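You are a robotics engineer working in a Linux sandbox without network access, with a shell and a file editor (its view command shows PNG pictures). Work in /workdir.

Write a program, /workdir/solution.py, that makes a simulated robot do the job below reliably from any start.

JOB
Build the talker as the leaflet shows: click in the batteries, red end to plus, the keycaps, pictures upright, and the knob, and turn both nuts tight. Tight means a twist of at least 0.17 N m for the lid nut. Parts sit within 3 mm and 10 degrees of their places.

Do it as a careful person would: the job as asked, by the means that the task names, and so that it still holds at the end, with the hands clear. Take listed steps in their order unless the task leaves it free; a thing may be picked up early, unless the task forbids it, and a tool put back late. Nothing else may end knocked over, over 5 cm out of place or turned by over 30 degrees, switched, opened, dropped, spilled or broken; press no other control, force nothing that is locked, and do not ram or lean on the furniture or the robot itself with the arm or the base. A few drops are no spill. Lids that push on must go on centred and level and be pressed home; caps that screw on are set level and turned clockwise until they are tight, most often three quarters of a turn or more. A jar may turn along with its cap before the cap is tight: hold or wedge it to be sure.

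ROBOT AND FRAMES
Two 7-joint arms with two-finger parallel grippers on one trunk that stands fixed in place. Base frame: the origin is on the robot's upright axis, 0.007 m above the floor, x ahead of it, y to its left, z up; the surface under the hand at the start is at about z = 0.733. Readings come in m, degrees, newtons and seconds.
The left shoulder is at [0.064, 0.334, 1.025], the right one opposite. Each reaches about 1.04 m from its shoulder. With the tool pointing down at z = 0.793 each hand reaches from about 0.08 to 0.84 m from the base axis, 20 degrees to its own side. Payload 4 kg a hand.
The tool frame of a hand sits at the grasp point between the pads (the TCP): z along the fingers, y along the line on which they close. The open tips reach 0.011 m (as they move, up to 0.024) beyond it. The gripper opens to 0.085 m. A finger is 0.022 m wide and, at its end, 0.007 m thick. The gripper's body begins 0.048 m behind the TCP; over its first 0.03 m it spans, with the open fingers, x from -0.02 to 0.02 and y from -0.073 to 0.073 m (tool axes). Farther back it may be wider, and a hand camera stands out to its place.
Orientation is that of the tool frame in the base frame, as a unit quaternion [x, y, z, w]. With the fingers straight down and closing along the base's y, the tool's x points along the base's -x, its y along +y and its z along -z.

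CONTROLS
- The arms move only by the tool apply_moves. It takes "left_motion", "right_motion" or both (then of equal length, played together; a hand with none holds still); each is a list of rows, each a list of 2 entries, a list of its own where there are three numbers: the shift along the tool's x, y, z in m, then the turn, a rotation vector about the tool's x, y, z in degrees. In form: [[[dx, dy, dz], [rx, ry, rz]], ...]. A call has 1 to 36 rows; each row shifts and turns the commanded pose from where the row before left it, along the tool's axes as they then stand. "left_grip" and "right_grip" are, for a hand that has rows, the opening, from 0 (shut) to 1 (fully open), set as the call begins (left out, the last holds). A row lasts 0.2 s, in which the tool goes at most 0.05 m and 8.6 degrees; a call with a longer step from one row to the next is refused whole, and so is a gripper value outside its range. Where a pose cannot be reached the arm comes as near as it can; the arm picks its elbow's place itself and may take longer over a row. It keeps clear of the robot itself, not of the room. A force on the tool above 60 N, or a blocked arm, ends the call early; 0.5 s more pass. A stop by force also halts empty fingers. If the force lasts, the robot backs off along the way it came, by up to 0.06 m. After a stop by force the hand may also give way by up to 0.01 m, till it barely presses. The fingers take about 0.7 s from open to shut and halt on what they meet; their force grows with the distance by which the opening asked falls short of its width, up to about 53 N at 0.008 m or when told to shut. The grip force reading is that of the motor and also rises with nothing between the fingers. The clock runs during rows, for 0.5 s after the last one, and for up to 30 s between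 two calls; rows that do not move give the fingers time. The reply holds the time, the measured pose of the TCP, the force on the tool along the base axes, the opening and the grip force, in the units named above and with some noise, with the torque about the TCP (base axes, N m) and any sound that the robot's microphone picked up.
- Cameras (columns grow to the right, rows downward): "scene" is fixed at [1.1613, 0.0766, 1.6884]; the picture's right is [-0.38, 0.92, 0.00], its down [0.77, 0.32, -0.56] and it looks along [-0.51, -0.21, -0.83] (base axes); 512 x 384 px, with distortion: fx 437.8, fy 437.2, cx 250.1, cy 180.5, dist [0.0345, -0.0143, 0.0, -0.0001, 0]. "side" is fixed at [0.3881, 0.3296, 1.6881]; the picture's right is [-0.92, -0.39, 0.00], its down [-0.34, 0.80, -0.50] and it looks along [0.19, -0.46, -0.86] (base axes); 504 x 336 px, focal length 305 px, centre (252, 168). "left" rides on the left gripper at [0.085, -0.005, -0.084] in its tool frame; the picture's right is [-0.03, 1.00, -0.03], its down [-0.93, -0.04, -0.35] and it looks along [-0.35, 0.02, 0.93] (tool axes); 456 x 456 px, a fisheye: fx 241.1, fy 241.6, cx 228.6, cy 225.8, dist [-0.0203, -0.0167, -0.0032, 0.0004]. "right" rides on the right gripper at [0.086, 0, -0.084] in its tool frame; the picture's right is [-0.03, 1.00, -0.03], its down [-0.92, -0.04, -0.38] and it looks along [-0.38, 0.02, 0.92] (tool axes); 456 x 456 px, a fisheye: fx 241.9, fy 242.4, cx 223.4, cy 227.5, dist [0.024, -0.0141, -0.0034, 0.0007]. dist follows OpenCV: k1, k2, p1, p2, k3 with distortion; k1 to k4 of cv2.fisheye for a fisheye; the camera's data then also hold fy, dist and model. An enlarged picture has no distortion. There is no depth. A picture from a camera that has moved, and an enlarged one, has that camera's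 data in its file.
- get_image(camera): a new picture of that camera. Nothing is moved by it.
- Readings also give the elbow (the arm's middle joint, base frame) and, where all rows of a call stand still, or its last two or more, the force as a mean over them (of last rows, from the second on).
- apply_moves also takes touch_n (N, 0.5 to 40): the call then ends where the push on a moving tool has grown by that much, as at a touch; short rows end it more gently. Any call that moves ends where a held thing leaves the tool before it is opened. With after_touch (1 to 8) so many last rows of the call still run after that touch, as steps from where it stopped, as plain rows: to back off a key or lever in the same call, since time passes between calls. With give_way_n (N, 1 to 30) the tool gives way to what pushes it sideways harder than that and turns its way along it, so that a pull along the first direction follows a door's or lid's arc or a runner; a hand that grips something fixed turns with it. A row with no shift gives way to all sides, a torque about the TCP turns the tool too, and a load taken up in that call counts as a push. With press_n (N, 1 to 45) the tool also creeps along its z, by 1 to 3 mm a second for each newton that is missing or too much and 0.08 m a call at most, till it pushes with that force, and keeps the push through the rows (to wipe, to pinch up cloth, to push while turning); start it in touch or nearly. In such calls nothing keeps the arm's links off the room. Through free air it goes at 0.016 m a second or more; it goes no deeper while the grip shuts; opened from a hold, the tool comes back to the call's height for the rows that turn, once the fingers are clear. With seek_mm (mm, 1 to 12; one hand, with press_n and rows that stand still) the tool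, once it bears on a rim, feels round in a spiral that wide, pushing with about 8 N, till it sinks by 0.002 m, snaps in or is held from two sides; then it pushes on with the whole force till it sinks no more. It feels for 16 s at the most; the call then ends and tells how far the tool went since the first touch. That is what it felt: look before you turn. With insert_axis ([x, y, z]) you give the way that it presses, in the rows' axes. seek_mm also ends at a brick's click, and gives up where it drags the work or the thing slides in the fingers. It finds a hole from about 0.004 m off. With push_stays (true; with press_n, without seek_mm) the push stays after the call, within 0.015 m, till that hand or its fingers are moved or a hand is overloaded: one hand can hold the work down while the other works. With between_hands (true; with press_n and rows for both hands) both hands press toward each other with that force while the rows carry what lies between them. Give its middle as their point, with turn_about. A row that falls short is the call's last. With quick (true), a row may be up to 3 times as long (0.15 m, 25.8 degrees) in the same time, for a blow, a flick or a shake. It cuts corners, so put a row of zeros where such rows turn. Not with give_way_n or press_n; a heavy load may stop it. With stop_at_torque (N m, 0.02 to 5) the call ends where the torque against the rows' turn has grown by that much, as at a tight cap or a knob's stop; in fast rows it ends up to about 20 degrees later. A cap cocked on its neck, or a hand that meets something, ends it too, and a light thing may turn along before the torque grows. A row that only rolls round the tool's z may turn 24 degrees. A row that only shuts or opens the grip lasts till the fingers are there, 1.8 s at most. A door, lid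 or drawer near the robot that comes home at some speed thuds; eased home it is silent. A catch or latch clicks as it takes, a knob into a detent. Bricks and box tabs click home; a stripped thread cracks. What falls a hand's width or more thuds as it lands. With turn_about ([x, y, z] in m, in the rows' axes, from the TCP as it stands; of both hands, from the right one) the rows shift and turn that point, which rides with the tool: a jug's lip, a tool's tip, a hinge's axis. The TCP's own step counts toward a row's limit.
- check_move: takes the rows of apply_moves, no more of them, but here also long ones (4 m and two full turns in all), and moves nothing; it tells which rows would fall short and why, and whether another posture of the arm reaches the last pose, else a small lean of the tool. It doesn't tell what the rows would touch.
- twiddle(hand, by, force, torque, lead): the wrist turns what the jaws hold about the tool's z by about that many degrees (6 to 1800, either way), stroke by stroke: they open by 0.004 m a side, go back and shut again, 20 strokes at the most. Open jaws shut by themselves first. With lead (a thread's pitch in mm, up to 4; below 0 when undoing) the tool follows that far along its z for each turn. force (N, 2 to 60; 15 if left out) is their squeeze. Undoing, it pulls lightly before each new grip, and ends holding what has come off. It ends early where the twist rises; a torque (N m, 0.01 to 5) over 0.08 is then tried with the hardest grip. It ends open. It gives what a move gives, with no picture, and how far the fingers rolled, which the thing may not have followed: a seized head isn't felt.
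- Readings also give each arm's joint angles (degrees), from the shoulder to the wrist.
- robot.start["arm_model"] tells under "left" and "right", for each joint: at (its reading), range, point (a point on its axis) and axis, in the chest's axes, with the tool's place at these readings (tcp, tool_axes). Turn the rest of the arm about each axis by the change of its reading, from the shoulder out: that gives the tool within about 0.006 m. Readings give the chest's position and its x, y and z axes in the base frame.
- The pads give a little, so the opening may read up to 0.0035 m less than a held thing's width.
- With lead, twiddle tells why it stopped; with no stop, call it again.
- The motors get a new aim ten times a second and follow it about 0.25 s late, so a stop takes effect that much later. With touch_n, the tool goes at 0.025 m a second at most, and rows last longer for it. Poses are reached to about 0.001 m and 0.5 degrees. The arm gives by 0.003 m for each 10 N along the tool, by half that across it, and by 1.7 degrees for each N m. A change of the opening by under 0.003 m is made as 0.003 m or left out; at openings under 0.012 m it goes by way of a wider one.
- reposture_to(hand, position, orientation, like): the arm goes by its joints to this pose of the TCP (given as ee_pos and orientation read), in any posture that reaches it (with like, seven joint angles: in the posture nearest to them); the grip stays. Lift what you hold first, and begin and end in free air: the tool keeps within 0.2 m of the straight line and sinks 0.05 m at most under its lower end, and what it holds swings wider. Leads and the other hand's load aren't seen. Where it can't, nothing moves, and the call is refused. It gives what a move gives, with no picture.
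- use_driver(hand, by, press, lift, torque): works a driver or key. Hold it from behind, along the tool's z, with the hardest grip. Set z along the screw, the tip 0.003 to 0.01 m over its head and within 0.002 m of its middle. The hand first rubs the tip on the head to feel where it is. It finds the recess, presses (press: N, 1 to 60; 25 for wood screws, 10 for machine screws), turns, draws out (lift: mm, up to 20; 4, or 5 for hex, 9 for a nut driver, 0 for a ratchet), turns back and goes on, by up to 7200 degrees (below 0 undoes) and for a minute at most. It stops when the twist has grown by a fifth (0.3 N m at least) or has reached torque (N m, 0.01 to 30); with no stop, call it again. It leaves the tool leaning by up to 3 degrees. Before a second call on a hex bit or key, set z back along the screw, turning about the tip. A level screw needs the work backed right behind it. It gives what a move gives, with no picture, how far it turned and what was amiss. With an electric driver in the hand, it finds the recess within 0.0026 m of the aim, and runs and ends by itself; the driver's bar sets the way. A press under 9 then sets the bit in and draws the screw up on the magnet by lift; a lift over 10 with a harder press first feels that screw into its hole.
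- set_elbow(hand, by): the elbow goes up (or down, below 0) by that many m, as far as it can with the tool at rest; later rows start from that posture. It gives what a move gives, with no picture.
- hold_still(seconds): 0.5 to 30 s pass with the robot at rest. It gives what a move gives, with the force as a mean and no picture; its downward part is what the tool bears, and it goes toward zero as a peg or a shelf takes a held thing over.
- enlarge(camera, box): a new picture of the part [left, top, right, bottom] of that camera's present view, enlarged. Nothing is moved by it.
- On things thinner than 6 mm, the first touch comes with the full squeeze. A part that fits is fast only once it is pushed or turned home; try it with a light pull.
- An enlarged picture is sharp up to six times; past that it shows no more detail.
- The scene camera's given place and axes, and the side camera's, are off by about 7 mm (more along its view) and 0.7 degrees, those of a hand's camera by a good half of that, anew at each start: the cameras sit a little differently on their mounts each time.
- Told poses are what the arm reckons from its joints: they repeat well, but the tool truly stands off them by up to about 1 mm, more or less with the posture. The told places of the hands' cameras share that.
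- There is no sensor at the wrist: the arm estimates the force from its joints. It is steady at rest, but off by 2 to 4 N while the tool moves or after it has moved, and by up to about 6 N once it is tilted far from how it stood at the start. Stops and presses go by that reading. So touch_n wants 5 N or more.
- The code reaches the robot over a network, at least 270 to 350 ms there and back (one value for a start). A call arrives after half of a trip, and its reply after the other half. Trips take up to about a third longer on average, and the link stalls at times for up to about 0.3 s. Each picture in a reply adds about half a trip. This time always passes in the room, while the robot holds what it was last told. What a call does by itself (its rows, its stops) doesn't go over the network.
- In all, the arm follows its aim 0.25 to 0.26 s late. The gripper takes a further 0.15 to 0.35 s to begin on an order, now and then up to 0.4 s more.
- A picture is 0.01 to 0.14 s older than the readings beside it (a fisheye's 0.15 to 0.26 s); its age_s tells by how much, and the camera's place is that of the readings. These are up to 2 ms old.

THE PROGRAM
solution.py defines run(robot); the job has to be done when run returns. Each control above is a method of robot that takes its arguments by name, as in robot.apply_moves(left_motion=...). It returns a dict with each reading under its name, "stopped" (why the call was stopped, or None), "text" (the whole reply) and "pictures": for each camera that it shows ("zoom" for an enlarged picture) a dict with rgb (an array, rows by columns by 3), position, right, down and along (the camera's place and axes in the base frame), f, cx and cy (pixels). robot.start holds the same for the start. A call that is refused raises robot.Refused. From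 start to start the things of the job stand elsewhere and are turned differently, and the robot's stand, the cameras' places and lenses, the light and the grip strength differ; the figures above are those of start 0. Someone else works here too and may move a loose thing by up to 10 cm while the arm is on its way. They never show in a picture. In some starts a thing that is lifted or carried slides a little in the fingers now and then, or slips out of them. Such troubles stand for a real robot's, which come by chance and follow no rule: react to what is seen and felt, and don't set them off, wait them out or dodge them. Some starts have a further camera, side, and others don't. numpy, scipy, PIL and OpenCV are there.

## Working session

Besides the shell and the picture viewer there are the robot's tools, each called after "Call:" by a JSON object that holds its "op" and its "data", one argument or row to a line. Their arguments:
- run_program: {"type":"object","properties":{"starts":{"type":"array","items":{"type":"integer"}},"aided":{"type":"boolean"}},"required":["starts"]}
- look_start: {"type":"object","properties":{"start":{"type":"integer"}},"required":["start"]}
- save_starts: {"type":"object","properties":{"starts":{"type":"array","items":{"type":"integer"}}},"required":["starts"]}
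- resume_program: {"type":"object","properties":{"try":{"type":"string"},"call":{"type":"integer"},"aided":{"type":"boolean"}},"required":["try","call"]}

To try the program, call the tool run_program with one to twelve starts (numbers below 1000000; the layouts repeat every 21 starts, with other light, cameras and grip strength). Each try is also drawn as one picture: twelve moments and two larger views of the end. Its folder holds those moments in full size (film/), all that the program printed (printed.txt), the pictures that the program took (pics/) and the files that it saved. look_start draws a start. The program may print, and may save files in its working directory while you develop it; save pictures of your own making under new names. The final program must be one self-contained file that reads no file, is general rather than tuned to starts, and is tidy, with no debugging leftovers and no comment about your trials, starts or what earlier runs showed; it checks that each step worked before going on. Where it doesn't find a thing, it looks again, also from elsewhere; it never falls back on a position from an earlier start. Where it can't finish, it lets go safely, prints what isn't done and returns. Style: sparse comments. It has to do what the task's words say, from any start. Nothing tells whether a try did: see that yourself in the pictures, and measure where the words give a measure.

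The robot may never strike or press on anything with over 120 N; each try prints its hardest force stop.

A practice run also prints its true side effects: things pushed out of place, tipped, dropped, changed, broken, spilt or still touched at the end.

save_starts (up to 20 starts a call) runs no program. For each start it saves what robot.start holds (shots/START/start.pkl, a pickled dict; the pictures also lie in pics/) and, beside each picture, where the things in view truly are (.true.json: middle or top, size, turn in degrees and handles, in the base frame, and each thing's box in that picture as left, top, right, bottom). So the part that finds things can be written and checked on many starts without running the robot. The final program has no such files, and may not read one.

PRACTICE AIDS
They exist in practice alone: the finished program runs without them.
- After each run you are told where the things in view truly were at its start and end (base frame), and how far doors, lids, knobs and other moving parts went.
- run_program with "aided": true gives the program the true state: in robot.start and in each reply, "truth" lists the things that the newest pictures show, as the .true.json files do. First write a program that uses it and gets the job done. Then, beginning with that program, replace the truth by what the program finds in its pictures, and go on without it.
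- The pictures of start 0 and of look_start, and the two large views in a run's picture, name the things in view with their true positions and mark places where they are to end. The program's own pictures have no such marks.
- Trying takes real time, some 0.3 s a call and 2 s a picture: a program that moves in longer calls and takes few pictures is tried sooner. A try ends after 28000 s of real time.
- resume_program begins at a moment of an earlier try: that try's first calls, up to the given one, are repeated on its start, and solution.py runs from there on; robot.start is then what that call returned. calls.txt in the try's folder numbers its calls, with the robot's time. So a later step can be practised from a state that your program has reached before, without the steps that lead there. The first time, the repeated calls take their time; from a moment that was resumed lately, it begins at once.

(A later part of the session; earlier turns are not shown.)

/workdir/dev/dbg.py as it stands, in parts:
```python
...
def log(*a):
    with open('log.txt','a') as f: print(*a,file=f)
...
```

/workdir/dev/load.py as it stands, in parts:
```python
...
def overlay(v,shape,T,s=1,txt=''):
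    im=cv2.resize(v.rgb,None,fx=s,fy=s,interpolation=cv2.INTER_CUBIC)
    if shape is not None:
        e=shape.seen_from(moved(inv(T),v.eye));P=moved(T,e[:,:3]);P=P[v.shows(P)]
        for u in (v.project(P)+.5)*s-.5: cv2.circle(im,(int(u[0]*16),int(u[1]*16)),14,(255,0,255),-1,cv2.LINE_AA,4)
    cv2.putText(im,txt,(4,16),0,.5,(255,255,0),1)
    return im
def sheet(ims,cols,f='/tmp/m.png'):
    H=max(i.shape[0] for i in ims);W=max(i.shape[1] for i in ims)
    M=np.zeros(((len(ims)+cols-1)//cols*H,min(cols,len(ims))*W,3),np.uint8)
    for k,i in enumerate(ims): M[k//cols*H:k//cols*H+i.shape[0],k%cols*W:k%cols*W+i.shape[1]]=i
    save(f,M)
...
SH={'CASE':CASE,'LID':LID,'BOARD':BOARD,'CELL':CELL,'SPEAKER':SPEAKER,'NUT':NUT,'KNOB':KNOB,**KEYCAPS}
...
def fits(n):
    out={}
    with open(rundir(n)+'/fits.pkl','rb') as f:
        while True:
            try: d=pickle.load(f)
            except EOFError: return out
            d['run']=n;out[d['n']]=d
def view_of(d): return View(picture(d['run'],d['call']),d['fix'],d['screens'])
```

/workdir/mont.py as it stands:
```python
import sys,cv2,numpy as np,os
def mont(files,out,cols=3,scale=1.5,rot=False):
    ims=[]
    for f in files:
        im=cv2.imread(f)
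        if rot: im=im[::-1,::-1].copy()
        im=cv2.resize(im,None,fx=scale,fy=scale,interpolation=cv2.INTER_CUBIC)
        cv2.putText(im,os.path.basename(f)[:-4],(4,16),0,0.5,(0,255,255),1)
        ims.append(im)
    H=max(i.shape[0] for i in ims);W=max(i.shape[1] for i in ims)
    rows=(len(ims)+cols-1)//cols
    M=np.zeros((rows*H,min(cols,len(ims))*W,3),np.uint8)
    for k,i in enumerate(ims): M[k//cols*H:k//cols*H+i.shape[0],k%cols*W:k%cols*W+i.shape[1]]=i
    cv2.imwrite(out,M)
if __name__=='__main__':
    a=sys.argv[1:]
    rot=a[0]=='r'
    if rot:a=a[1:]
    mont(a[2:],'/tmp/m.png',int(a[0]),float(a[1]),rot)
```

Call:
{"op": "run_program", "data": {
  "starts": [0],
  "aided": true
}}

```text
start 0: the program crashed; ended at 310 s after 187 calls; force stops 0; side effects: none; picture: runs/011_start0/film.png
truly, at the start (base frame, m): talker case middle [0.677, -0.195, 0.755], turned -108.0 degrees; speaker middle [0.821, -0.253, 0.744], turned 25.0 degrees; switch board middle [0.802, -0.57, 0.743], turned 164.0 degrees; talker lid middle [0.757, 0.046, 0.752], turned -113.0 degrees; battery middle [0.472, -0.594, 0.74], turned -32.0 degrees; battery middle [0.44, -0.451, 0.74], turned -73.0 degrees; more keycap middle [0.595, -0.458, 0.741], turned 34.0 degrees; drink keycap middle [0.601, -0.643, 0.741], turned -3.0 degrees; eat keycap middle [0.622, 0.123, 0.741], turned -138.0 degrees; yes keycap middle [0.567, -0.557, 0.741], turned 134.0 degrees; no keycap middle [0.531, -0.074, 0.741], turned -60.0 degrees; help keycap middle [0.613, 0.295, 0.741], turned 82.0 degrees; lid nut middle [0.521, -0.163, 0.739], turned -37.0 degrees; lid nut middle [0.765, -0.367, 0.739], turned 1.0 degrees; volume knob middle [0.427, -0.547, 0.742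], turned -79.0 degrees; battery rest middle [0.49, -0.366, 0.737], turned -86.0 degrees
truly, at the end (base frame, m): talker case middle [0.676, -0.197, 0.755], turned -108.0 degrees; speaker middle [0.755, -0.14, 0.753], turned 37.0 degrees; switch board middle [0.654, -0.181, 0.761], turned -109.0 degrees; talker lid middle [0.814, 0.078, 0.752], turned -112.0 degrees; battery middle [0.74, -0.189, 0.75], turned -108.0 degrees; battery middle [0.722, -0.242, 0.75], turned -108.0 degrees; more keycap middle [0.694, -0.138, 0.777], turned -111.0 degrees; drink keycap middle [0.677, -0.189, 0.774], turned -111.0 degrees; eat keycap middle [0.66, -0.24, 0.771], turned -109.0 degrees; yes keycap middle [0.647, -0.122, 0.774], turned -107.0 degrees; no keycap middle [0.63, -0.173, 0.77], turned -108.0 degrees; help keycap middle [0.542, -0.197, 0.752], turned -73.0 degrees; lid nut middle [0.512, -0.165, 0.739], turned -35.0 degrees; lid nut middle [0.765, -0.367, 0.739], turned 1.0 degrees; volume knob middle [0.427, -0.547, 0.742], turned -79.0 degrees; battery rest middle [0.49, -0.366, 0.737], turned -86.0 degrees
Traceback (most recent call last):
  File "solution.py", line 729, in run
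    T,board=align(R,KEYCAPS[n],held,G,BOARD,board,rel)
            ~~~~~^^^^^^^^^^^^^^^^^^^^^^^^^^^^^^^^^^^^^
  File "solution.py", line 674, in align
    A.go(raised(refT@rel@G,up))
    ~~~~^^^^^^^^^^^^^^^^^^^^^^^
  File "solution.py", line 568, in go
    raise Trouble(f'the {self.side} hand did not arrive: {stopped}')
<run_path>.Trouble: the right hand did not arrive: stopped in row 18 (right hand): the held thing left the tool; the commanded pose is now the measured one
```

```bash
cd /workdir && sed -e 's/ M \[[^]]*\]//' -e 's/ j3,7 [-0-9. ]*/ /' -e 's/apply r motion=//' -e 's/  */ /g' runs/011_start0/log.txt | cut -c1-200 | head -130; python3 mont.py 5 0.67 runs/011_start0/fit0{12,13,14,16,17,18,19,20,21,22,23,24,25,28,45}*.jpg
```

```text
4 9.7 repos l [379.90 280.00 949.90 yaw -0.23 tilt 0.11] F [0.2, 0.7, 0.2] w 85.2 0.0 
5 18.4 repos r [499.90 -400.70 999.80 yaw -0.11 tilt 0.26] F [-1.5, -1.0, -0.5] w 85.2 0.0 
== battery
6 20.8 8 grip=0.424 [473.30 -593.70 801.20 yaw -31.91 tilt 0.32] F [-2.0, 0.0, -1.2] w 36.3 0.1 
 fit1 CELL q=0.95 [471.17 -593.62 739.94 yaw -31.77 tilt 0.00] d [-0.9 -0.12 -0.46 0. -0. 0.23]
8 23.1 4 [471.50 -593.20 760.90 yaw -31.91 tilt 0.32] F [-1.0, 0.4, -0.8] w 36.3 0.0 
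9 24.7 1 grip=0.0 [471.60 -593.20 761.20 yaw -31.91 tilt 0.32] F [-1.0, 0.6, -0.6] w 14.1 52.4 
10 26.1 3 [471.50 -594.00 821.20 yaw -31.43 tilt 0.32] F [-1.4, -0.8, -1.5] w 14.1 52.3 
11 29.5 12 [740.10 -186.70 807.00 yaw -107.98 tilt 0.11] F [-1.5, -1.3, -1.7] w 14.1 52.5 
 fit2 CELL q=0.64 [740.33 -187.13 785.62 yaw -107.93 tilt 0.28] d [ 0.62 0.85 -0.12 0. -0.2 -0.09]
 fit3 CASE q=0.97 [676.60 -194.57 733.31 yaw -107.93 tilt 0.01] d [-0.29 -0.51 0.01 -0.01 0.01 0.07]
goal [739.78 -186.59 772.13 yaw -107.98 tilt 0.11]
14 32.3 3 [739.80 -186.20 786.30 yaw -107.82 tilt 0.00] F [-1.2, -0.9, -1.3] w 14.1 52.2 
15 34.4 6 [740.60 -186.50 775.00 yaw -107.82 tilt 0.11] F [-3.5, -1.0, 6.5] w 14.1 52.4 
16 36.4 apply r press_n=25 insert_axis=[0.002, 0.001, 1.0] motion=6 [740.50 -186.80 771.00 yaw -107.82 tilt 0.32] F [-12.5, -2.8, 25.0] w 14.1 53.2 {'heard': 'snap'} 
left [ 0.72 -0.21 -1.13]
17 38.8 1 grip=0.247 [740.30 -186.80 770.90 yaw -107.82 tilt 0.32] F [-1.2, 0.2, -1.2] w 21.3 0.0 
18 40.0 2 [739.50 -186.10 798.00 yaw -108.23 tilt 0.36] F [-0.1, -0.2, -1.4] w 21.3 0.0 
19 41.7 2 grip=0.824 [739.80 -186.90 816.90 yaw -107.66 tilt 0.32] F [-0.5, 0.8, -0.8] w 70.5 0.0 
 fit4 CELL q=0.78 [739.92 -188.93 753.39 yaw -107.91 tilt 2.20] d [ 1.84 0.51 2.63 -0.12 -2.21 0.01]
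 fit5 CASE q=0.95 [676.66 -194.34 733.37 yaw -107.79 tilt 0.03] d [-0.24 -0.01 0.06 -0.02 -0.01 0.14]
REL [-24.48 58.57 20.05 -0.1 -2.2 -0.12]
== battery
22 46.1 11 grip=0.424 [439.10 -451.40 799.80 yaw -72.91 tilt 0.11] F [-1.5, -0.3, -1.1] w 36.3 0.1 
 fit6 CELL q=0.95 [439.31 -449.89 739.89 yaw -72.65 tilt 0.00] d [-1.26 -0.33 -0.51 0. -0. 0.35]
24 48.3 4 [439.60 -450.20 759.50 yaw -72.91 tilt 0.11] F [-0.4, 0.7, -0.8] w 36.3 0.0 
25 49.9 1 grip=0.0 [439.60 -450.20 759.80 yaw -72.43 tilt 0.16] F [-0.2, 0.2, -0.8] w 14.1 52.9 
26 51.4 3 [439.40 -449.90 820.20 yaw -72.43 tilt 0.16] F [-2.3, 0.9, -1.5] w 14.1 52.6 
27 54.0 9 [722.80 -240.00 805.10 yaw -108.07 tilt 0.00] F [0.1, 0.4, -1.2] w 14.1 52.1 
 fit7 CELL q=0.64 [723.32 -240.20 785.97 yaw -108.21 tilt 0.18] d [ 0.41 0.79 0.78 -0.02 -0.04 0.08]
 fit8 CASE q=0.97 [676.72 -194.30 733.50 yaw -107.80 tilt 0.03] d [-0.05 0.04 0.13 -0. 0. -0.01]
goal [722.50 -239.64 770.05 yaw -107.66 tilt 0.00]
30 56.7 3 [722.90 -239.30 783.40 yaw -107.50 tilt 0.00] F [-1.6, 0.3, 0.1] w 14.1 52.8 
31 57.8 1 [722.90 -239.40 783.40 yaw -107.50 tilt 0.00] F [-1.8, 0.2, 0.0] w 14.1 52.8 
32 59.8 6 [723.30 -239.60 775.00 yaw -107.57 tilt 0.32] F [-3.6, -1.0, 11.5] w 14.1 52.8 
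33 61.8 apply r press_n=25 insert_axis=[0.001, 0.006, 1.0] motion=6 [723.70 -239.40 770.20 yaw -107.57 tilt 0.32] F [-10.0, -2.0, 23.6] w 14.1 52.8 {'heard': 'snap'} 
left [1.2 0.24 0.15]
34 64.6 1 grip=0.247 [723.60 -239.50 770.20 yaw -107.50 tilt 0.41] F [-1.2, -1.2, 0.0] w 21.3 0.1 
35 65.8 2 [721.80 -239.80 798.70 yaw -107.98 tilt 0.26] F [-1.2, 1.0, -1.9] w 21.3 0.0 
36 67.6 2 grip=0.824 [723.00 -239.70 814.60 yaw -107.57 tilt 0.23] F [-1.1, 1.1, -1.8] w 70.5 0.1 
 fit9 CELL q=0.75 [722.47 -241.72 753.82 yaw -107.41 tilt 2.23] d [ 1.97 0.05 2.9 0.14 -2.23 0.39]
 fit10 CASE q=0.87 [676.79 -193.88 733.49 yaw -107.76 tilt 0.03] d [-0.42 -0.06 -0.01 -0. 0. 0.04]
REL [31.63 58.09 20.36 0.14 -2.23 0.35]
== speaker
39 73.7 19 grip=0.706 [813.10 -254.20 806.50 yaw 10.26 tilt 19.66] F [-1.3, 0.3, -0.6] w 60.3 0.1 
 fit11 SPEAKER q=0.98 [820.65 -252.93 733.04 yaw 1.59 tilt 0.00] d [-0.35 0.07 -0.26 -0. -0. 1.59]
41 75.8 4 [812.60 -254.20 766.50 yaw 10.12 tilt 20.01] F [0.1, 0.0, -2.4] w 60.3 0.1 
42 77.5 1 grip=0.0 [812.70 -254.20 767.10 yaw 10.12 tilt 20.01] F [0.1, 0.1, -1.7] w 37.5 52.8 
43 78.9 3 [812.90 -254.70 826.40 yaw 10.12 tilt 20.01] F [-1.7, -1.6, -2.2] w 37.5 52.8 
44 80.5 4 [748.50 -137.10 809.10 yaw 10.10 tilt 20.02] F [-1.1, -0.8, -1.4] w 37.5 52.5 
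 fit12 SPEAKER q=0.92 [756.96 -135.84 775.12 yaw 1.61 tilt 0.21] d [ 0.51 -0.09 0.08 0.09 -0.07 0. ]
 fit13 CASE q=0.84 [676.39 -194.21 732.97 yaw -107.76 tilt 0.03] d [ 0.44 -0.28 -0.52 -0. 0. -0. ]
goal [747.20 -138.12 772.93 yaw 10.10 tilt 20.02]
47 83.2 3 [747.70 -138.00 783.30 yaw 10.12 tilt 20.01] F [-0.9, -0.4, -0.7] w 37.5 52.4 
48 84.2 1 [747.80 -137.90 783.20 yaw 10.12 tilt 20.01] F [-1.0, -0.5, -0.6] w 37.5 53.0 
49 85.3 1 [747.90 -138.00 783.30 yaw 10.12 tilt 20.01] F [-1.0, -0.4, -0.8] w 37.5 52.2 
50 86.5 1 [747.30 -138.10 783.40 yaw 10.12 tilt 20.01] F [-0.4, 0.0, -0.4] w 37.5 52.3 
51 88.3 5 [748.50 -137.30 778.30 yaw 10.06 tilt 20.16] F [-4.6, -1.3, 10.7] w 37.5 52.9 
left [1.3 0.82 5.37]
52 90.3 1 grip=0.529 [748.30 -136.50 778.10 yaw 10.08 tilt 20.26] F [0.1, 1.7, 0.3] w 45.6 0.0 
53 91.5 2 [746.10 -138.60 810.10 yaw 10.10 tilt 19.91] F [-1.3, -0.6, -1.7] w 45.6 0.0 
54 92.8 2 grip=0.824 [747.50 -138.60 816.90 yaw 10.10 tilt 19.80] F [-0.5, -0.1, -1.7] w 70.8 0.0 
 fit14 SPEAKER q=0.23 [753.10 -140.62 739.45 yaw -0.02 tilt 1.00] d [-2.56 -3.76 0.51 0.17 -1.01 -0.02]
 fit15 CASE q=0.77 [674.87 -196.16 732.96 yaw -108.39 tilt 0.03] d [ 2.32 -0.85 -0.01 -0. 0. -0.63]
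REL [-77.39 56.71 6.52 1.07 -0.53 108.37]
== board
57 97.3 12 grip=0.447 [788.20 -592.40 803.30 yaw -15.97 tilt 14.77] F [-1.6, -0.4, -1.0] w 37.5 0.0 
 fit16 BOARD q=0.99 [801.28 -569.09 733.23 yaw 163.83 tilt 0.00] d [ 0.95 -0.68 -0.07 0. 0. -0.17]
59 99.7 4 [788.00 -591.40 764.10 yaw -15.97 tilt 14.77] F [-1.3, -0.9, -1.0] w 37.5 0.1 
60 101.3 1 grip=0.0 [787.90 -591.40 763.80 yaw -15.97 tilt 14.77] F [-1.5, -1.3, -0.2] w 15.9 53.2 
61 102.7 3 [787.50 -591.30 823.90 yaw -16.60 tilt 15.19] F [-0.7, -0.6, -1.4] w 15.9 52.8 
62 106.4 14 [668.20 -200.40 819.80 yaw 71.58 tilt 15.19] F [-0.6, -0.1, -0.7] w 15.9 52.7 
 fit17 BOARD q=0.94 [646.82 -185.75 789.61 yaw -108.34 tilt 0.30] d [-0.25 0.49 0.12 0.19 -0.33 0.15]
 fit18 CASE q=0.56 [675.35 -192.84 734.45 yaw -108.37 tilt 0.02] d [-3.3 -0.59 1.5 0.01 0. 0.02]
goal [668.26 -198.05 776.26 yaw 71.55 tilt 15.19]
65 109.0 3 [668.50 -198.20 787.10 yaw 71.50 tilt 15.13] F [-0.7, -0.7, -2.4] w 15.9 53.1 
66 110.8 5 [670.10 -197.60 783.00 yaw 71.61 tilt 15.31] F [-2.4, -2.1, 11.4] w 15.9 52.7 
left [1.84 0.45 6.74]
67 113.1 1 grip=0.271 [670.60 -197.50 783.00 yaw 71.69 tilt 15.41] F [-1.3, -0.8, -1.7] w 22.8 0.1 
68 114.4 2 [666.00 -198.00 811.60 yaw 71.57 tilt 15.10] F [-1.0, -0.8, -1.0] w 22.8 0.2 
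69 116.1 2 grip=0.824 [668.10 -198.60 821.50 yaw 71.57 tilt 15.10] F [-1.4, -0.1, -0.4] w 69.9 0.1 
 fit19 BOARD q=0.97 [648.82 -182.42 751.32 yaw -108.50 tilt 4.01] d [-1.53 1.53 5.26 3.1 2.57 -0.2 ]
 fit20 CASE q=0.63 [675.00 -196.43 733.09 yaw -108.33 tilt 0.02] d [ 3.52 0.79 -1.37 -0. -0. 0.05]
REL [ -5.07 -29.26 18.22 3.1 2.57 -0.24]
== key more
72 120.2 9 grip=0.682 [595.00 -458.80 804.80 yaw 34.08 tilt 0.26] F [-1.0, 0.3, -1.1] w 57.9 0.0 
 fit21 more q=0.93 [594.76 -457.15 733.74 yaw 33.58 tilt 0.00] d [ 0.27 0.84 0.44 -0. 0. -0.42]
74 122.4 4 [594.40 -457.20 765.10 yaw 33.72 tilt 0.26] F [-0.1, 0.2, -1.2] w 57.9 0.1 
75 124.5 1 grip=0.0 [594.60 -457.30 765.60 yaw 33.72 tilt 0.26] F [-0.3, 0.3, -1.2] w 36.0 52.2 
76 126.0 3 [594.30 -457.20 825.50 yaw 33.24 tilt 0.23] F [-0.8, -1.0, -2.0] w 36.0 53.0 
77 130.7 19 [686.80 -140.70 836.50 yaw -108.50 tilt 4.23] F [-0.2, 0.5, -1.1] w 36.0 52.6 
 fit22 more q=0.85 [688.75 -140.42 804.34 yaw -108.49 tilt 4.15] d [ 0.34 -0.07 -0.36 0.08 -0.01 0.16]
 fit23 BOARD q=0.97 [648.86 -182.35 751.09 yaw -108.51 tilt 4.01] d [-0.07 -0. -0.23 0.01 -0.01 -0. ]
goal [686.77 -139.81 800.98 yaw -108.52 tilt 4.23]
80 133.4 3 [686.80 -139.60 810.00 yaw -108.41 tilt 4.23] F [-2.0, -0.3, -1.0] w 36.0 52.7 
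81 135.2 5 [687.40 -139.80 798.20 yaw -108.41 tilt 4.23] F [-0.5, 0.5, -1.3] w 36.0 52.5 
82 137.2 apply r press_n=20 insert_axis=[0.049, 0.055, 0.997] motion=6 [688.50 -138.40 793.70 yaw -108.24 tilt 4.48] F [-5.1, -0.8, 19.3] w 36.0 53.0 
left [ 1.73 1.41 -7.28]
83 139.7 1 grip=0.494 [688.40 -138.40 795.20 yaw -108.24 tilt 4.48] F [-0.8, -0.3, -2.7] w 41.7 0.1 
84 141.1 3 [685.30 -141.50 830.00 yaw -108.98 tilt 4.11] F [0.0, 0.2, -1.0] w 41.7 0.0 
85 142.4 2 grip=0.824 [687.00 -140.50 845.10 yaw -108.42 tilt 3.87] F [-0.3, -0.9, -0.3] w 70.8 0.1 
 fit24 more q=0.39 [689.62 -140.38 767.49 yaw -113.28 tilt 2.99] d [ 0.58 1.05 -1.36 -1.93 0.11 -4.77]
 fit25 BOARD q=0.37 [649.28 -182.13 751.52 yaw -106.95 tilt 4.01] d [-0.37 0.35 0.39 -0. -0. 1.55]
REL [-52.34 27.13 12.25 -1.93 0.14 -6.33]
== key drink
88 149.8 26 grip=0.682 [601.60 -643.50 803.60 yaw 87.00 tilt 0.26] F [-2.0, -0.5, -0.7] w 57.6 0.0 
 fit26 drink q=0.97 [600.39 -642.68 734.19 yaw -3.18 tilt 0.01] d [-0.62 0.28 0.89 -0. 0.01 -0.18]
90 152.0 4 [600.80 -642.70 764.70 yaw 87.00 tilt 0.11] F [-0.1, -0.4, -1.2] w 57.6 0.1 
91 154.1 1 grip=0.0 [601.00 -642.90 765.10 yaw 87.00 tilt 0.16] F [0.1, -0.4, -1.1] w 36.0 52.5 
92 155.5 3 [600.70 -642.30 825.50 yaw 87.00 tilt 0.26] F [-1.2, -0.7, -2.4] w 36.0 53.5 
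93 159.3 14 [670.50 -190.30 833.20 yaw -17.11 tilt 4.15] F [0.0, -1.0, -1.6] w 36.0 52.5 
 fit27 drink q=0.93 [672.49 -189.60 801.59 yaw -107.17 tilt 4.04] d [ 0.73 -0.24 -0.77 0.13 -0.15 -0.01]
 fit28 BOARD q=0.39 [650.04 -182.29 751.83 yaw -107.76 tilt 4.01] d [-0.08 0.79 0.27 -0. -0. -0.8 ]
goal [670.89 -191.00 798.77 yaw -17.70 tilt 4.15]
96 162.1 3 [671.30 -191.90 807.20 yaw -17.57 tilt 4.31] F [-1.4, -0.4, -0.5] w 36.0 52.9 
97 163.2 1 [670.70 -190.40 807.00 yaw -17.56 tilt 4.15] F [-1.6, -0.6, -0.4] w 36.0 52.6 
98 164.2 1 [670.80 -190.60 807.20 yaw -17.57 tilt 4.25] F [-1.6, -0.7, -0.4] w 36.0 52.4 
99 165.8 4 [671.20 -190.70 797.90 yaw -17.56 tilt 4.15] F [-1.2, -0.4, 3.7] w 36.0 53.1 
100 167.9 apply r press_n=30 insert_axis=[-0.058, 0.043, 0.997] motion=6 [673.80 -189.90 797.10 yaw -17.57 tilt 4.46] F [-8.0, -2.1, 30.4] w 36.0 52.9 
left [ 2.91 1.1 -1.67]
101 170.3 1 grip=0.494 [674.50 -189.60 797.90 yaw -17.58 tilt 4.51] F [-0.8, -0.8, -1.5] w 41.7 0.1 
102 171.6 2 [668.20 -192.90 821.60 yaw -18.01 tilt 3.54] F [-1.8, 0.7, -1.5] w 41.7 0.0 
103 173.3 2 grip=0.824 [670.90 -190.80 844.10 yaw -17.71 tilt 4.58] F [-0.5, -0.3, -1.5] w 70.8 0.1 
 fit29 drink q=0.39 [680.53 -188.57 767.62 yaw -104.39 tilt 1.44] d [-4.02 6.75 -0.08 -2.25 -1.34 3.42]
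 fit30 BOARD q=0.31 [652.78 -181.77 751.95 yaw -106.52 tilt 4.01] d [-1.34 2.44 -0.07 -0. -0. 1.24]
REL [-2.04 29.35 14. -2.26 -1.32 2.18]
== key eat
106 176.8 7 [499.80 -400.10 899.30 yaw 0.11 tilt 0.36] F [-1.2, -0.7, -1.4] w 70.8 0.1 
107 179.6 apply l motion=9 grip=0.682 [622.50 124.30 801.60 yaw -47.80 tilt 0.36] F [0.5, -0.8, 0.0] w 58.5 0.0 
 fit31 eat q=0.95 [622.18 122.37 734.63 yaw -138.65 tilt 0.00] d [ 0.29 0.58 1.33 0. 0. -0.65]
```

View /tmp/m.png

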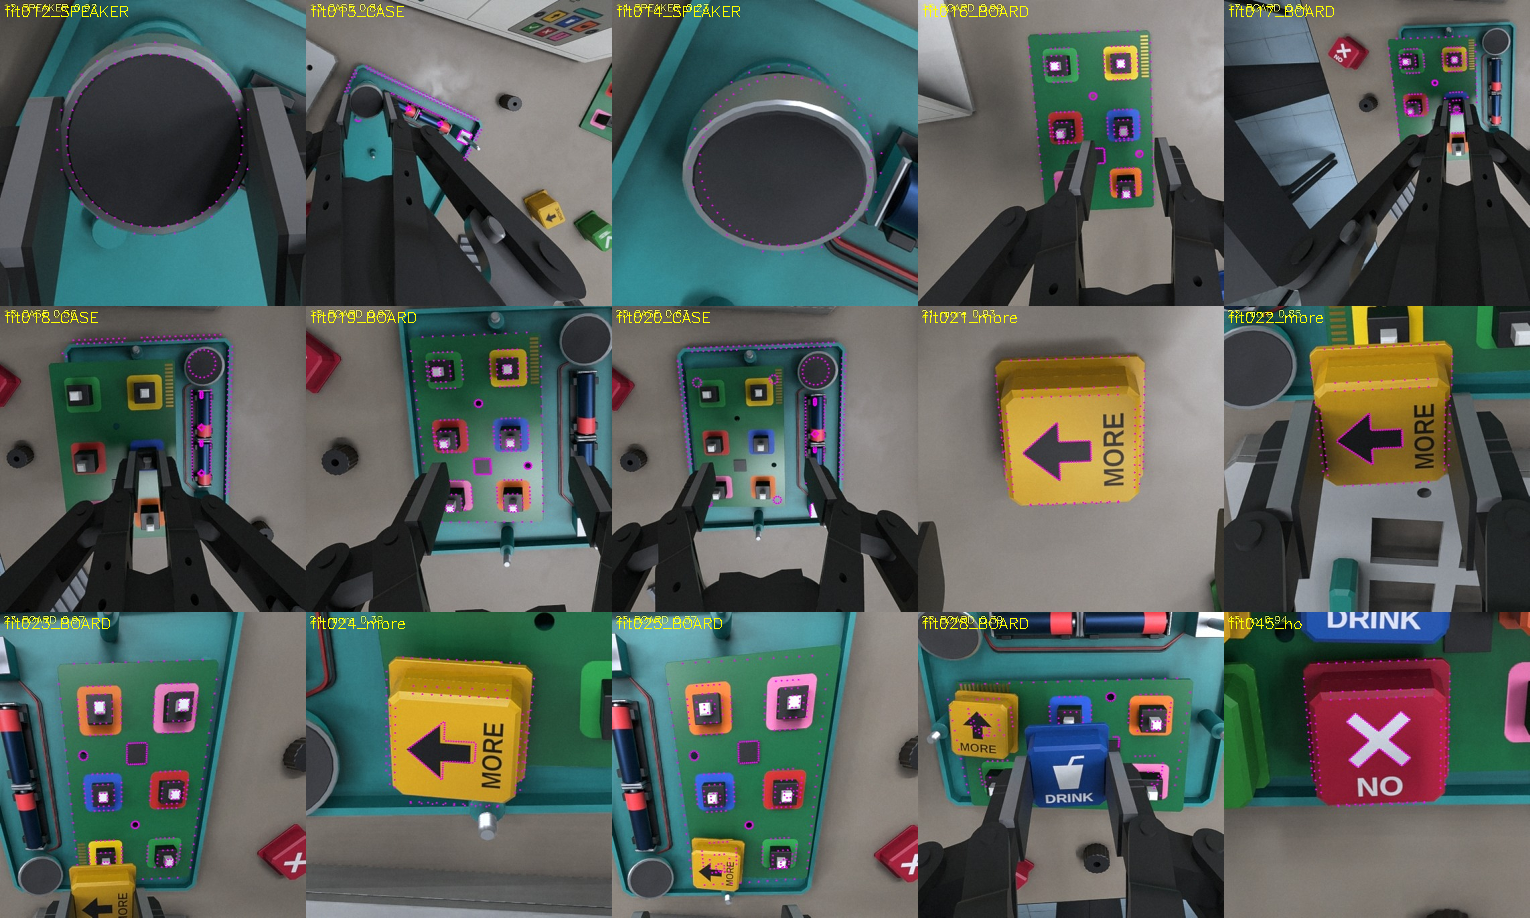

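```bash
cd /workdir && cat > dev/lg.sh <<'E'
#!/bin/bash
sed -e 's/ j3,7 [-0-9. ]*/ /' -e 's/apply r motion=//' -e 's/insert_axis=[^]]*]//' -e 's/  */ /g' /workdir/runs/$1_*/log.txt
E
chmod +x dev/lg.sh; dev/lg.sh 011 | sed 's/ M \[[^]]*\]//' | tail -n +131 | grep -E "==|goal|press|left|REL|BOARD|heard|stopped" | cut -c1-220; cd dev; python3 - <<'E'
from load import *
F=fits(11)
ims=[overlay(view_of(F[i]),SH[F[i]['shape']],F[i]['T'],1.6) for i in (3,20,21,16)]
sheet([np.uint8(255*(i/255.)**.7) for i in ims],2,'/tmp/a.png')
E
```

```text
 fit34 BOARD q=0.36 [651.68 -182.16 752.67 yaw -105.73 tilt 4.00] d [ 0.65 -0.9 0.79 -0. -0. 0.79]
goal [658.12 -242.34 798.26 yaw 74.33 tilt 3.95]
131 217.2 apply r press_n=40 motion=6 [659.60 -242.80 795.30 yaw 74.47 tilt 4.43] F [-13.3, -3.5, 38.9] w 36.0 51.6 {'heard': 'snap'} 
left [ 1.48 -0.46 -2.96]
 fit36 BOARD q=0.37 [653.12 -182.48 751.51 yaw -107.86 tilt 4.00] d [-0.03 1.41 -1.24 0. -0. -2.13]
REL [50.47 30.2 15.11 0.64 -1.94 1.14]
== key yes
 fit39 BOARD q=0.35 [656.22 -180.37 751.85 yaw -104.52 tilt 4.00] d [-2.98 2.31 0.09 0. -0. 3.35]
goal [642.79 -123.32 798.62 yaw 75.77 tilt 4.12]
148 244.5 apply r press_n=20 motion=6 [644.40 -122.20 793.30 yaw 75.69 tilt 4.59] F [-5.8, -2.1, 19.8] w 36.0 52.8 
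left [ 1.61 1.12 -5.32]
 fit41 BOARD q=0.36 [652.39 -184.32 752.50 yaw -106.84 tilt 4.00] d [ 4.75 -2.67 0.99 -0. -0. -2.33]
REL [-61.33 -20.47 14.11 -0.29 -3.1 3.27]
== key no
 fit44 BOARD q=0.28 [653.58 -180.21 752.75 yaw -107.71 tilt 4.00] d [-4.29 -0.05 0.07 -0. -0. -0.87]
goal [626.44 -173.90 795.59 yaw -17.93 tilt 3.79]
164 267.9 apply r press_n=30 motion=6 [627.60 -173.30 793.20 yaw -18.03 tilt 4.21] F [-11.9, -3.1, 30.9] w 36.0 52.5 {'heard': 'snap'} 
left [ 1.16 0.6 -2.39]
 fit46 BOARD q=0.44 [653.84 -180.63 751.47 yaw -108.65 tilt 4.00] d [ 0.38 0.31 -1.28 0. 0. -0.94]
REL [ -0.16 -24.51 12.97 0.21 -0.25 0.76]
== key help
187 309.4 25 [595.40 -153.00 827.10 yaw -53.15 tilt 2.76] F [-1.5, -1.4, -1.6] w 0.0 41.6 {'stopped': 'stopped in row 18 (right hand): the held thing left the tool; the commanded pose is now the measured one', 'stopped i
```

View /tmp/a.png

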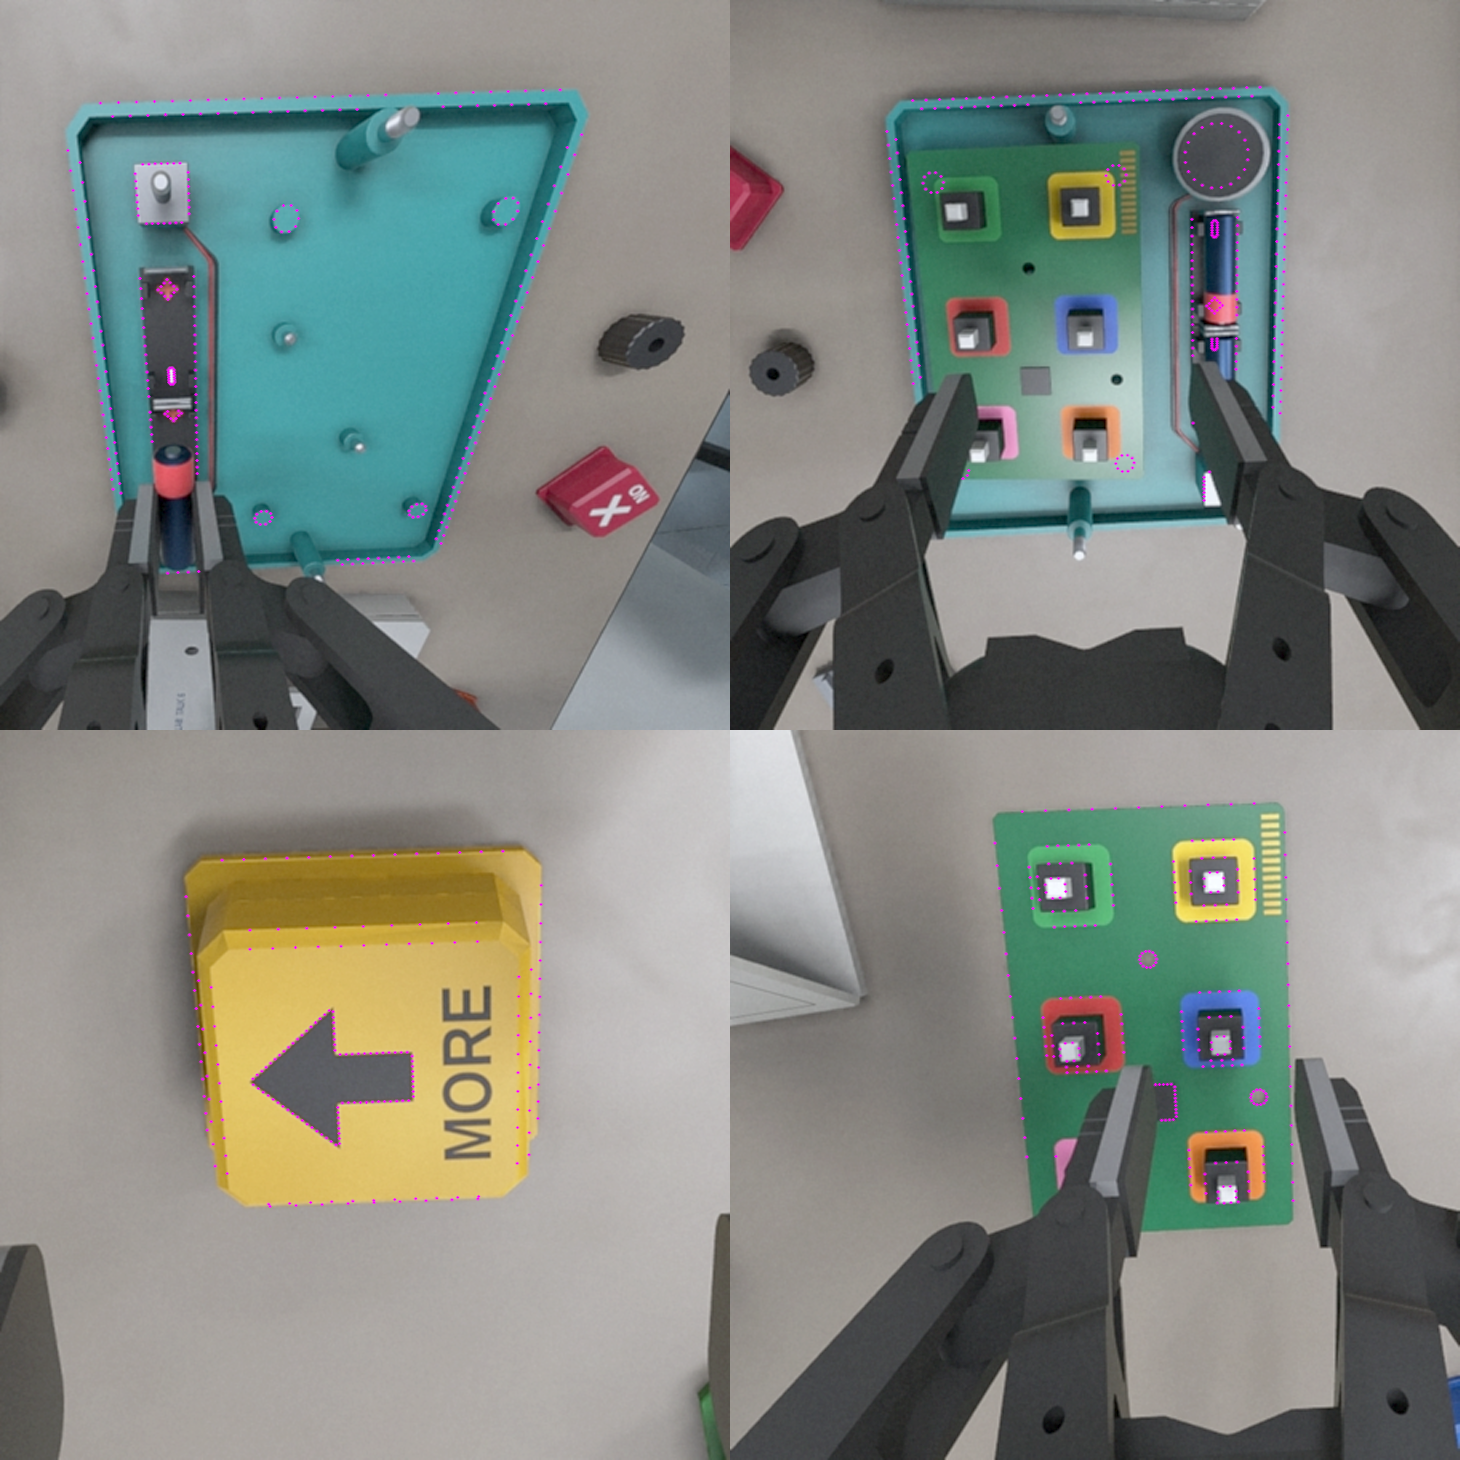

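```bash
cd /workdir && dev/lg.sh 011 | sed 's/ M \[[^]]*\]//' | tail -n 21 | cut -c1-420; ls runs/011_start0/film; python3 mont.py 4 0.7 runs/011_start0/film/*
```

```text
 fit46 BOARD q=0.44 [653.84 -180.63 751.47 yaw -108.65 tilt 4.00] d [ 0.38 0.31 -1.28 0. 0. -0.94]
REL [ -0.16 -24.51 12.97 0.21 -0.25 0.76]
== key help
170 276.8 7 [500.50 -400.90 899.60 yaw 0.23 tilt 0.16] F [-1.1, 0.3, -0.9] w 70.8 0.1 
171 279.3 apply l motion=8 grip=0.682 [613.20 294.70 801.40 yaw -8.02 tilt 0.26] F [-0.9, 0.0, 0.1] w 58.8 0.1 
 fit47 help q=0.96 [613.26 295.85 734.72 yaw 82.11 tilt 0.02] d [ 0.88 -0.14 1.42 0.01 -0.01 0.11]
173 281.5 apply l motion=4 [612.70 296.20 762.80 yaw -8.02 tilt 0.23] F [-0.6, 0.2, -0.3] w 58.8 0.1 
174 283.6 apply l motion=1 grip=0.0 [612.80 296.20 763.20 yaw -8.02 tilt 0.26] F [-0.6, 0.3, -0.1] w 36.0 52.7 
175 285.0 apply l motion=3 [612.70 295.50 824.00 yaw -8.02 tilt 0.26] F [-0.6, -0.7, -0.8] w 36.0 52.8 
176 287.4 apply l motion=7 [560.00 19.70 821.90 yaw -8.02 tilt 0.11] F [-1.3, -0.8, 0.1] w 36.0 52.5 
177 289.3 apply l motion=5 [560.80 20.10 762.90 yaw -7.91 tilt 0.00] F [-1.4, 0.2, 3.1] w 36.0 52.9 
178 290.7 apply l motion=1 grip=0.553 [560.30 20.10 761.60 yaw -7.91 tilt 0.00] F [-1.4, -1.0, 0.4] w 46.8 0.2 
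179 291.9 apply l motion=2 [560.20 20.20 806.80 yaw -7.91 tilt 0.11] F [-0.9, -0.1, -0.4] w 46.8 0.0 
180 293.6 apply l motion=2 grip=0.824 [560.30 20.20 806.90 yaw -7.91 tilt 0.00] F [-0.8, -0.1, -0.6] w 70.8 0.0 
181 296.2 apply l motion=9 [378.80 279.10 950.60 yaw 0.23 tilt 0.11] F [-0.5, -0.7, -0.3] w 70.8 0.0 
182 299.4 12 grip=0.682 [559.50 19.90 805.30 yaw 82.46 tilt 0.11] F [0.3, -1.3, -1.9] w 58.8 0.0 
 fit48 help q=0.96 [559.95 20.31 733.94 yaw 81.88 tilt 0.01] d [ 0.3 0.09 0.64 0.01 0. -0.23]
184 301.6 4 [560.00 20.00 765.60 yaw 81.81 tilt 0.36] F [-0.5, -0.5, -1.5] w 58.8 0.1 
185 303.8 1 grip=0.0 [560.00 20.00 765.70 yaw 81.81 tilt 0.36] F [-0.4, -0.4, -1.7] w 36.0 52.8 
186 305.1 3 [559.00 20.10 825.50 yaw 81.81 tilt 0.16] F [-2.1, 1.0, -2.5] w 36.0 53.0 
187 309.4 25 [595.40 -153.00 827.10 yaw -53.15 tilt 2.76] F [-1.5, -1.4, -1.6] w 0.0 41.6 {'stopped': 'stopped in row 18 (right hand): the held thing left the tool; the commanded pose is now the measured one', 'stopped in row 18 (right hand)': 'the held thing left the tool; the commanded pose is now the measured one'} 
00_0s.png
01_18s.png
02_42s.png
03_60s.png
04_79s.png
05_97s.png
06_122s.png
07_150s.png
08_177s.png
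09_210s.png
10_264s.png
11_310s.png
```

View /tmp/m.png

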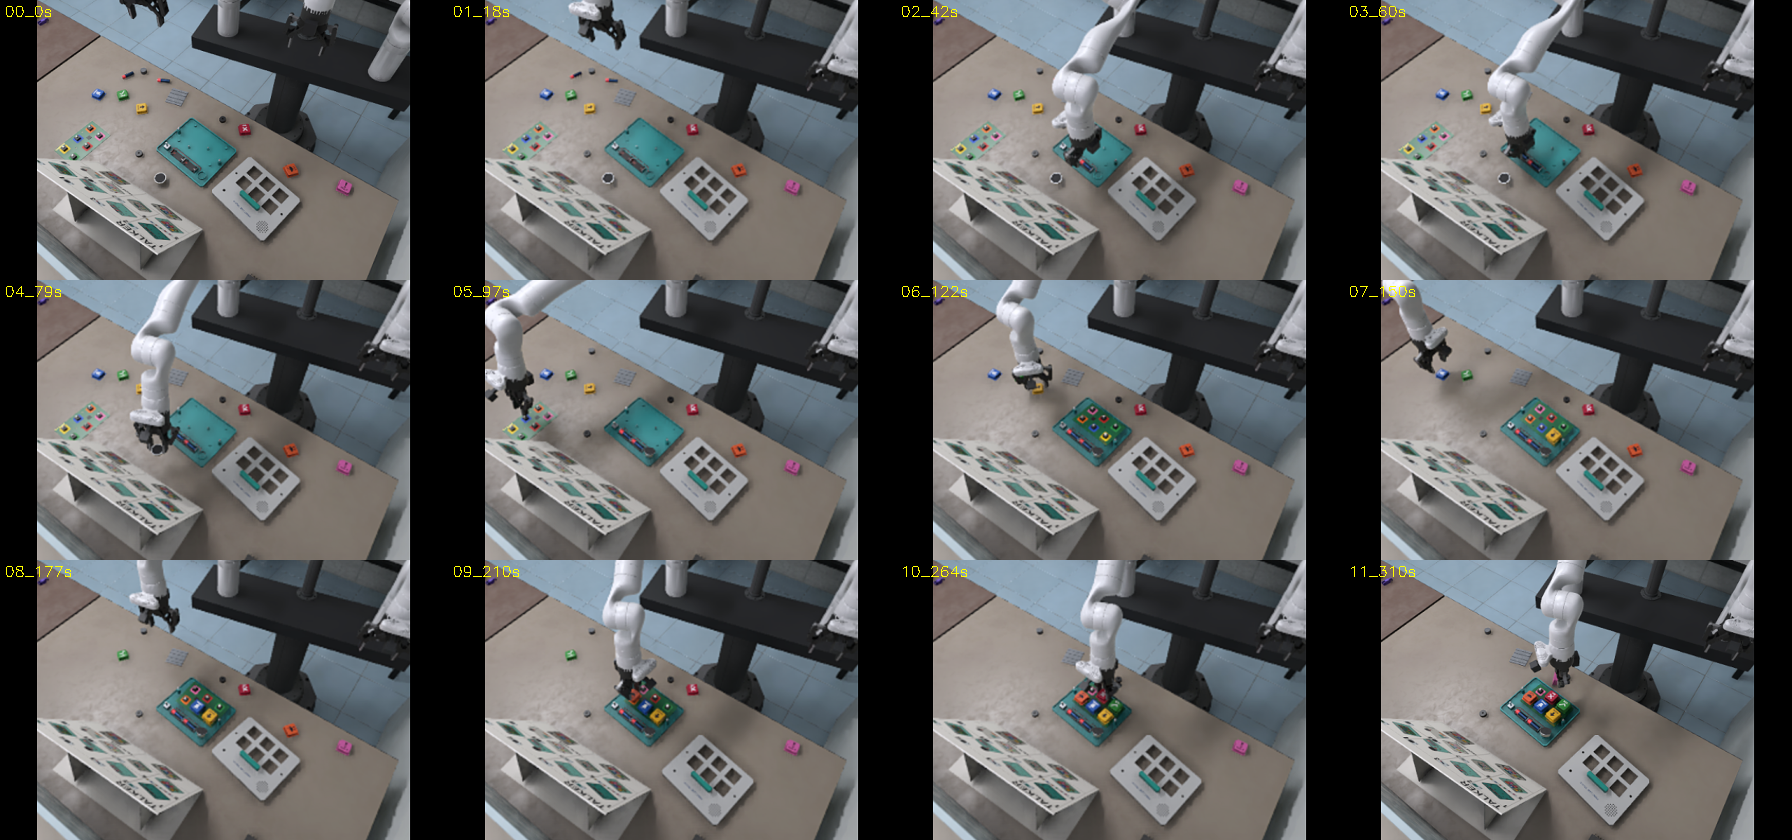

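```bash
cd /workdir && dev/lg.sh 011 | sed 's/ M \[[^]]*\]//' | sed -n '129,146p' | cut -c1-200; python3 -c "
import cv2
im=cv2.imread('runs/011_start0/film.png');print(im.shape);cv2.imwrite('/tmp/a.png',im[im.shape[0]*55//100:])"
```

```text
107 179.6 apply l motion=9 grip=0.682 [622.50 124.30 801.60 yaw -47.80 tilt 0.36] F [0.5, -0.8, 0.0] w 58.5 0.0 
 fit31 eat q=0.95 [622.18 122.37 734.63 yaw -138.65 tilt 0.00] d [ 0.29 0.58 1.33 0. 0. -0.65]
109 181.7 apply l motion=4 [622.40 123.70 763.10 yaw -48.31 tilt 0.34] F [0.3, -0.6, -0.7] w 58.5 0.0 
110 183.8 apply l motion=1 grip=0.0 [622.70 123.40 763.50 yaw -48.16 tilt 0.34] F [0.3, -0.5, -0.3] w 36.0 52.9 
111 185.3 apply l motion=3 [622.20 122.70 824.10 yaw -48.67 tilt 0.23] F [-0.5, -0.7, 0.8] w 36.0 52.7 
112 187.1 apply l motion=4 [560.60 20.10 822.70 yaw -48.67 tilt 0.23] F [-0.4, 0.1, -0.2] w 36.0 53.4 
113 188.9 apply l motion=5 [560.80 20.00 763.70 yaw -48.67 tilt 0.11] F [-1.1, -1.4, 2.6] w 36.0 52.9 
114 190.4 apply l motion=1 grip=0.553 [560.30 20.70 762.80 yaw -48.67 tilt 0.11] F [-0.6, -0.5, 0.2] w 46.8 0.1 
115 191.8 apply l motion=2 [560.50 20.20 808.20 yaw -48.67 tilt 0.11] F [-0.4, -0.2, 0.3] w 46.8 0.1 
116 193.6 apply l motion=2 grip=0.824 [560.50 20.20 808.00 yaw -48.67 tilt 0.11] F [-0.3, -0.1, 0.3] w 70.8 0.0 
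117 196.2 apply l motion=9 [378.90 280.00 949.30 yaw 0.34 tilt 0.16] F [0.7, 0.3, 0.2] w 70.8 0.2 
118 199.2 11 grip=0.682 [559.80 20.20 804.60 yaw 41.37 tilt 0.11] F [-0.5, 0.7, -0.3] w 57.6 0.0 
 fit32 eat q=0.98 [559.94 20.33 733.79 yaw -139.04 tilt 0.01] d [-0.17 -0.29 0.49 0. -0. -0.4 ]
120 201.5 4 [560.30 20.50 765.60 yaw 40.86 tilt 0.11] F [-1.9, -1.1, -1.3] w 57.6 0.0 
121 203.6 1 grip=0.0 [560.20 20.50 766.00 yaw 40.86 tilt 0.11] F [-1.8, -1.0, -1.5] w 36.0 52.2 
122 205.2 3 [559.90 20.70 825.10 yaw 40.86 tilt 0.26] F [-0.9, -1.1, -1.5] w 36.0 52.2 
123 207.5 7 [659.20 -241.90 832.30 yaw 73.71 tilt 3.95] F [-1.1, 0.9, -1.5] w 36.0 52.0 
 fit33 eat q=0.88 [661.24 -240.85 799.79 yaw -106.35 tilt 4.05] d [-0.59 -0.17 -0.38 0.18 -0.21 -0.15]
(1000, 1280, 3)
```

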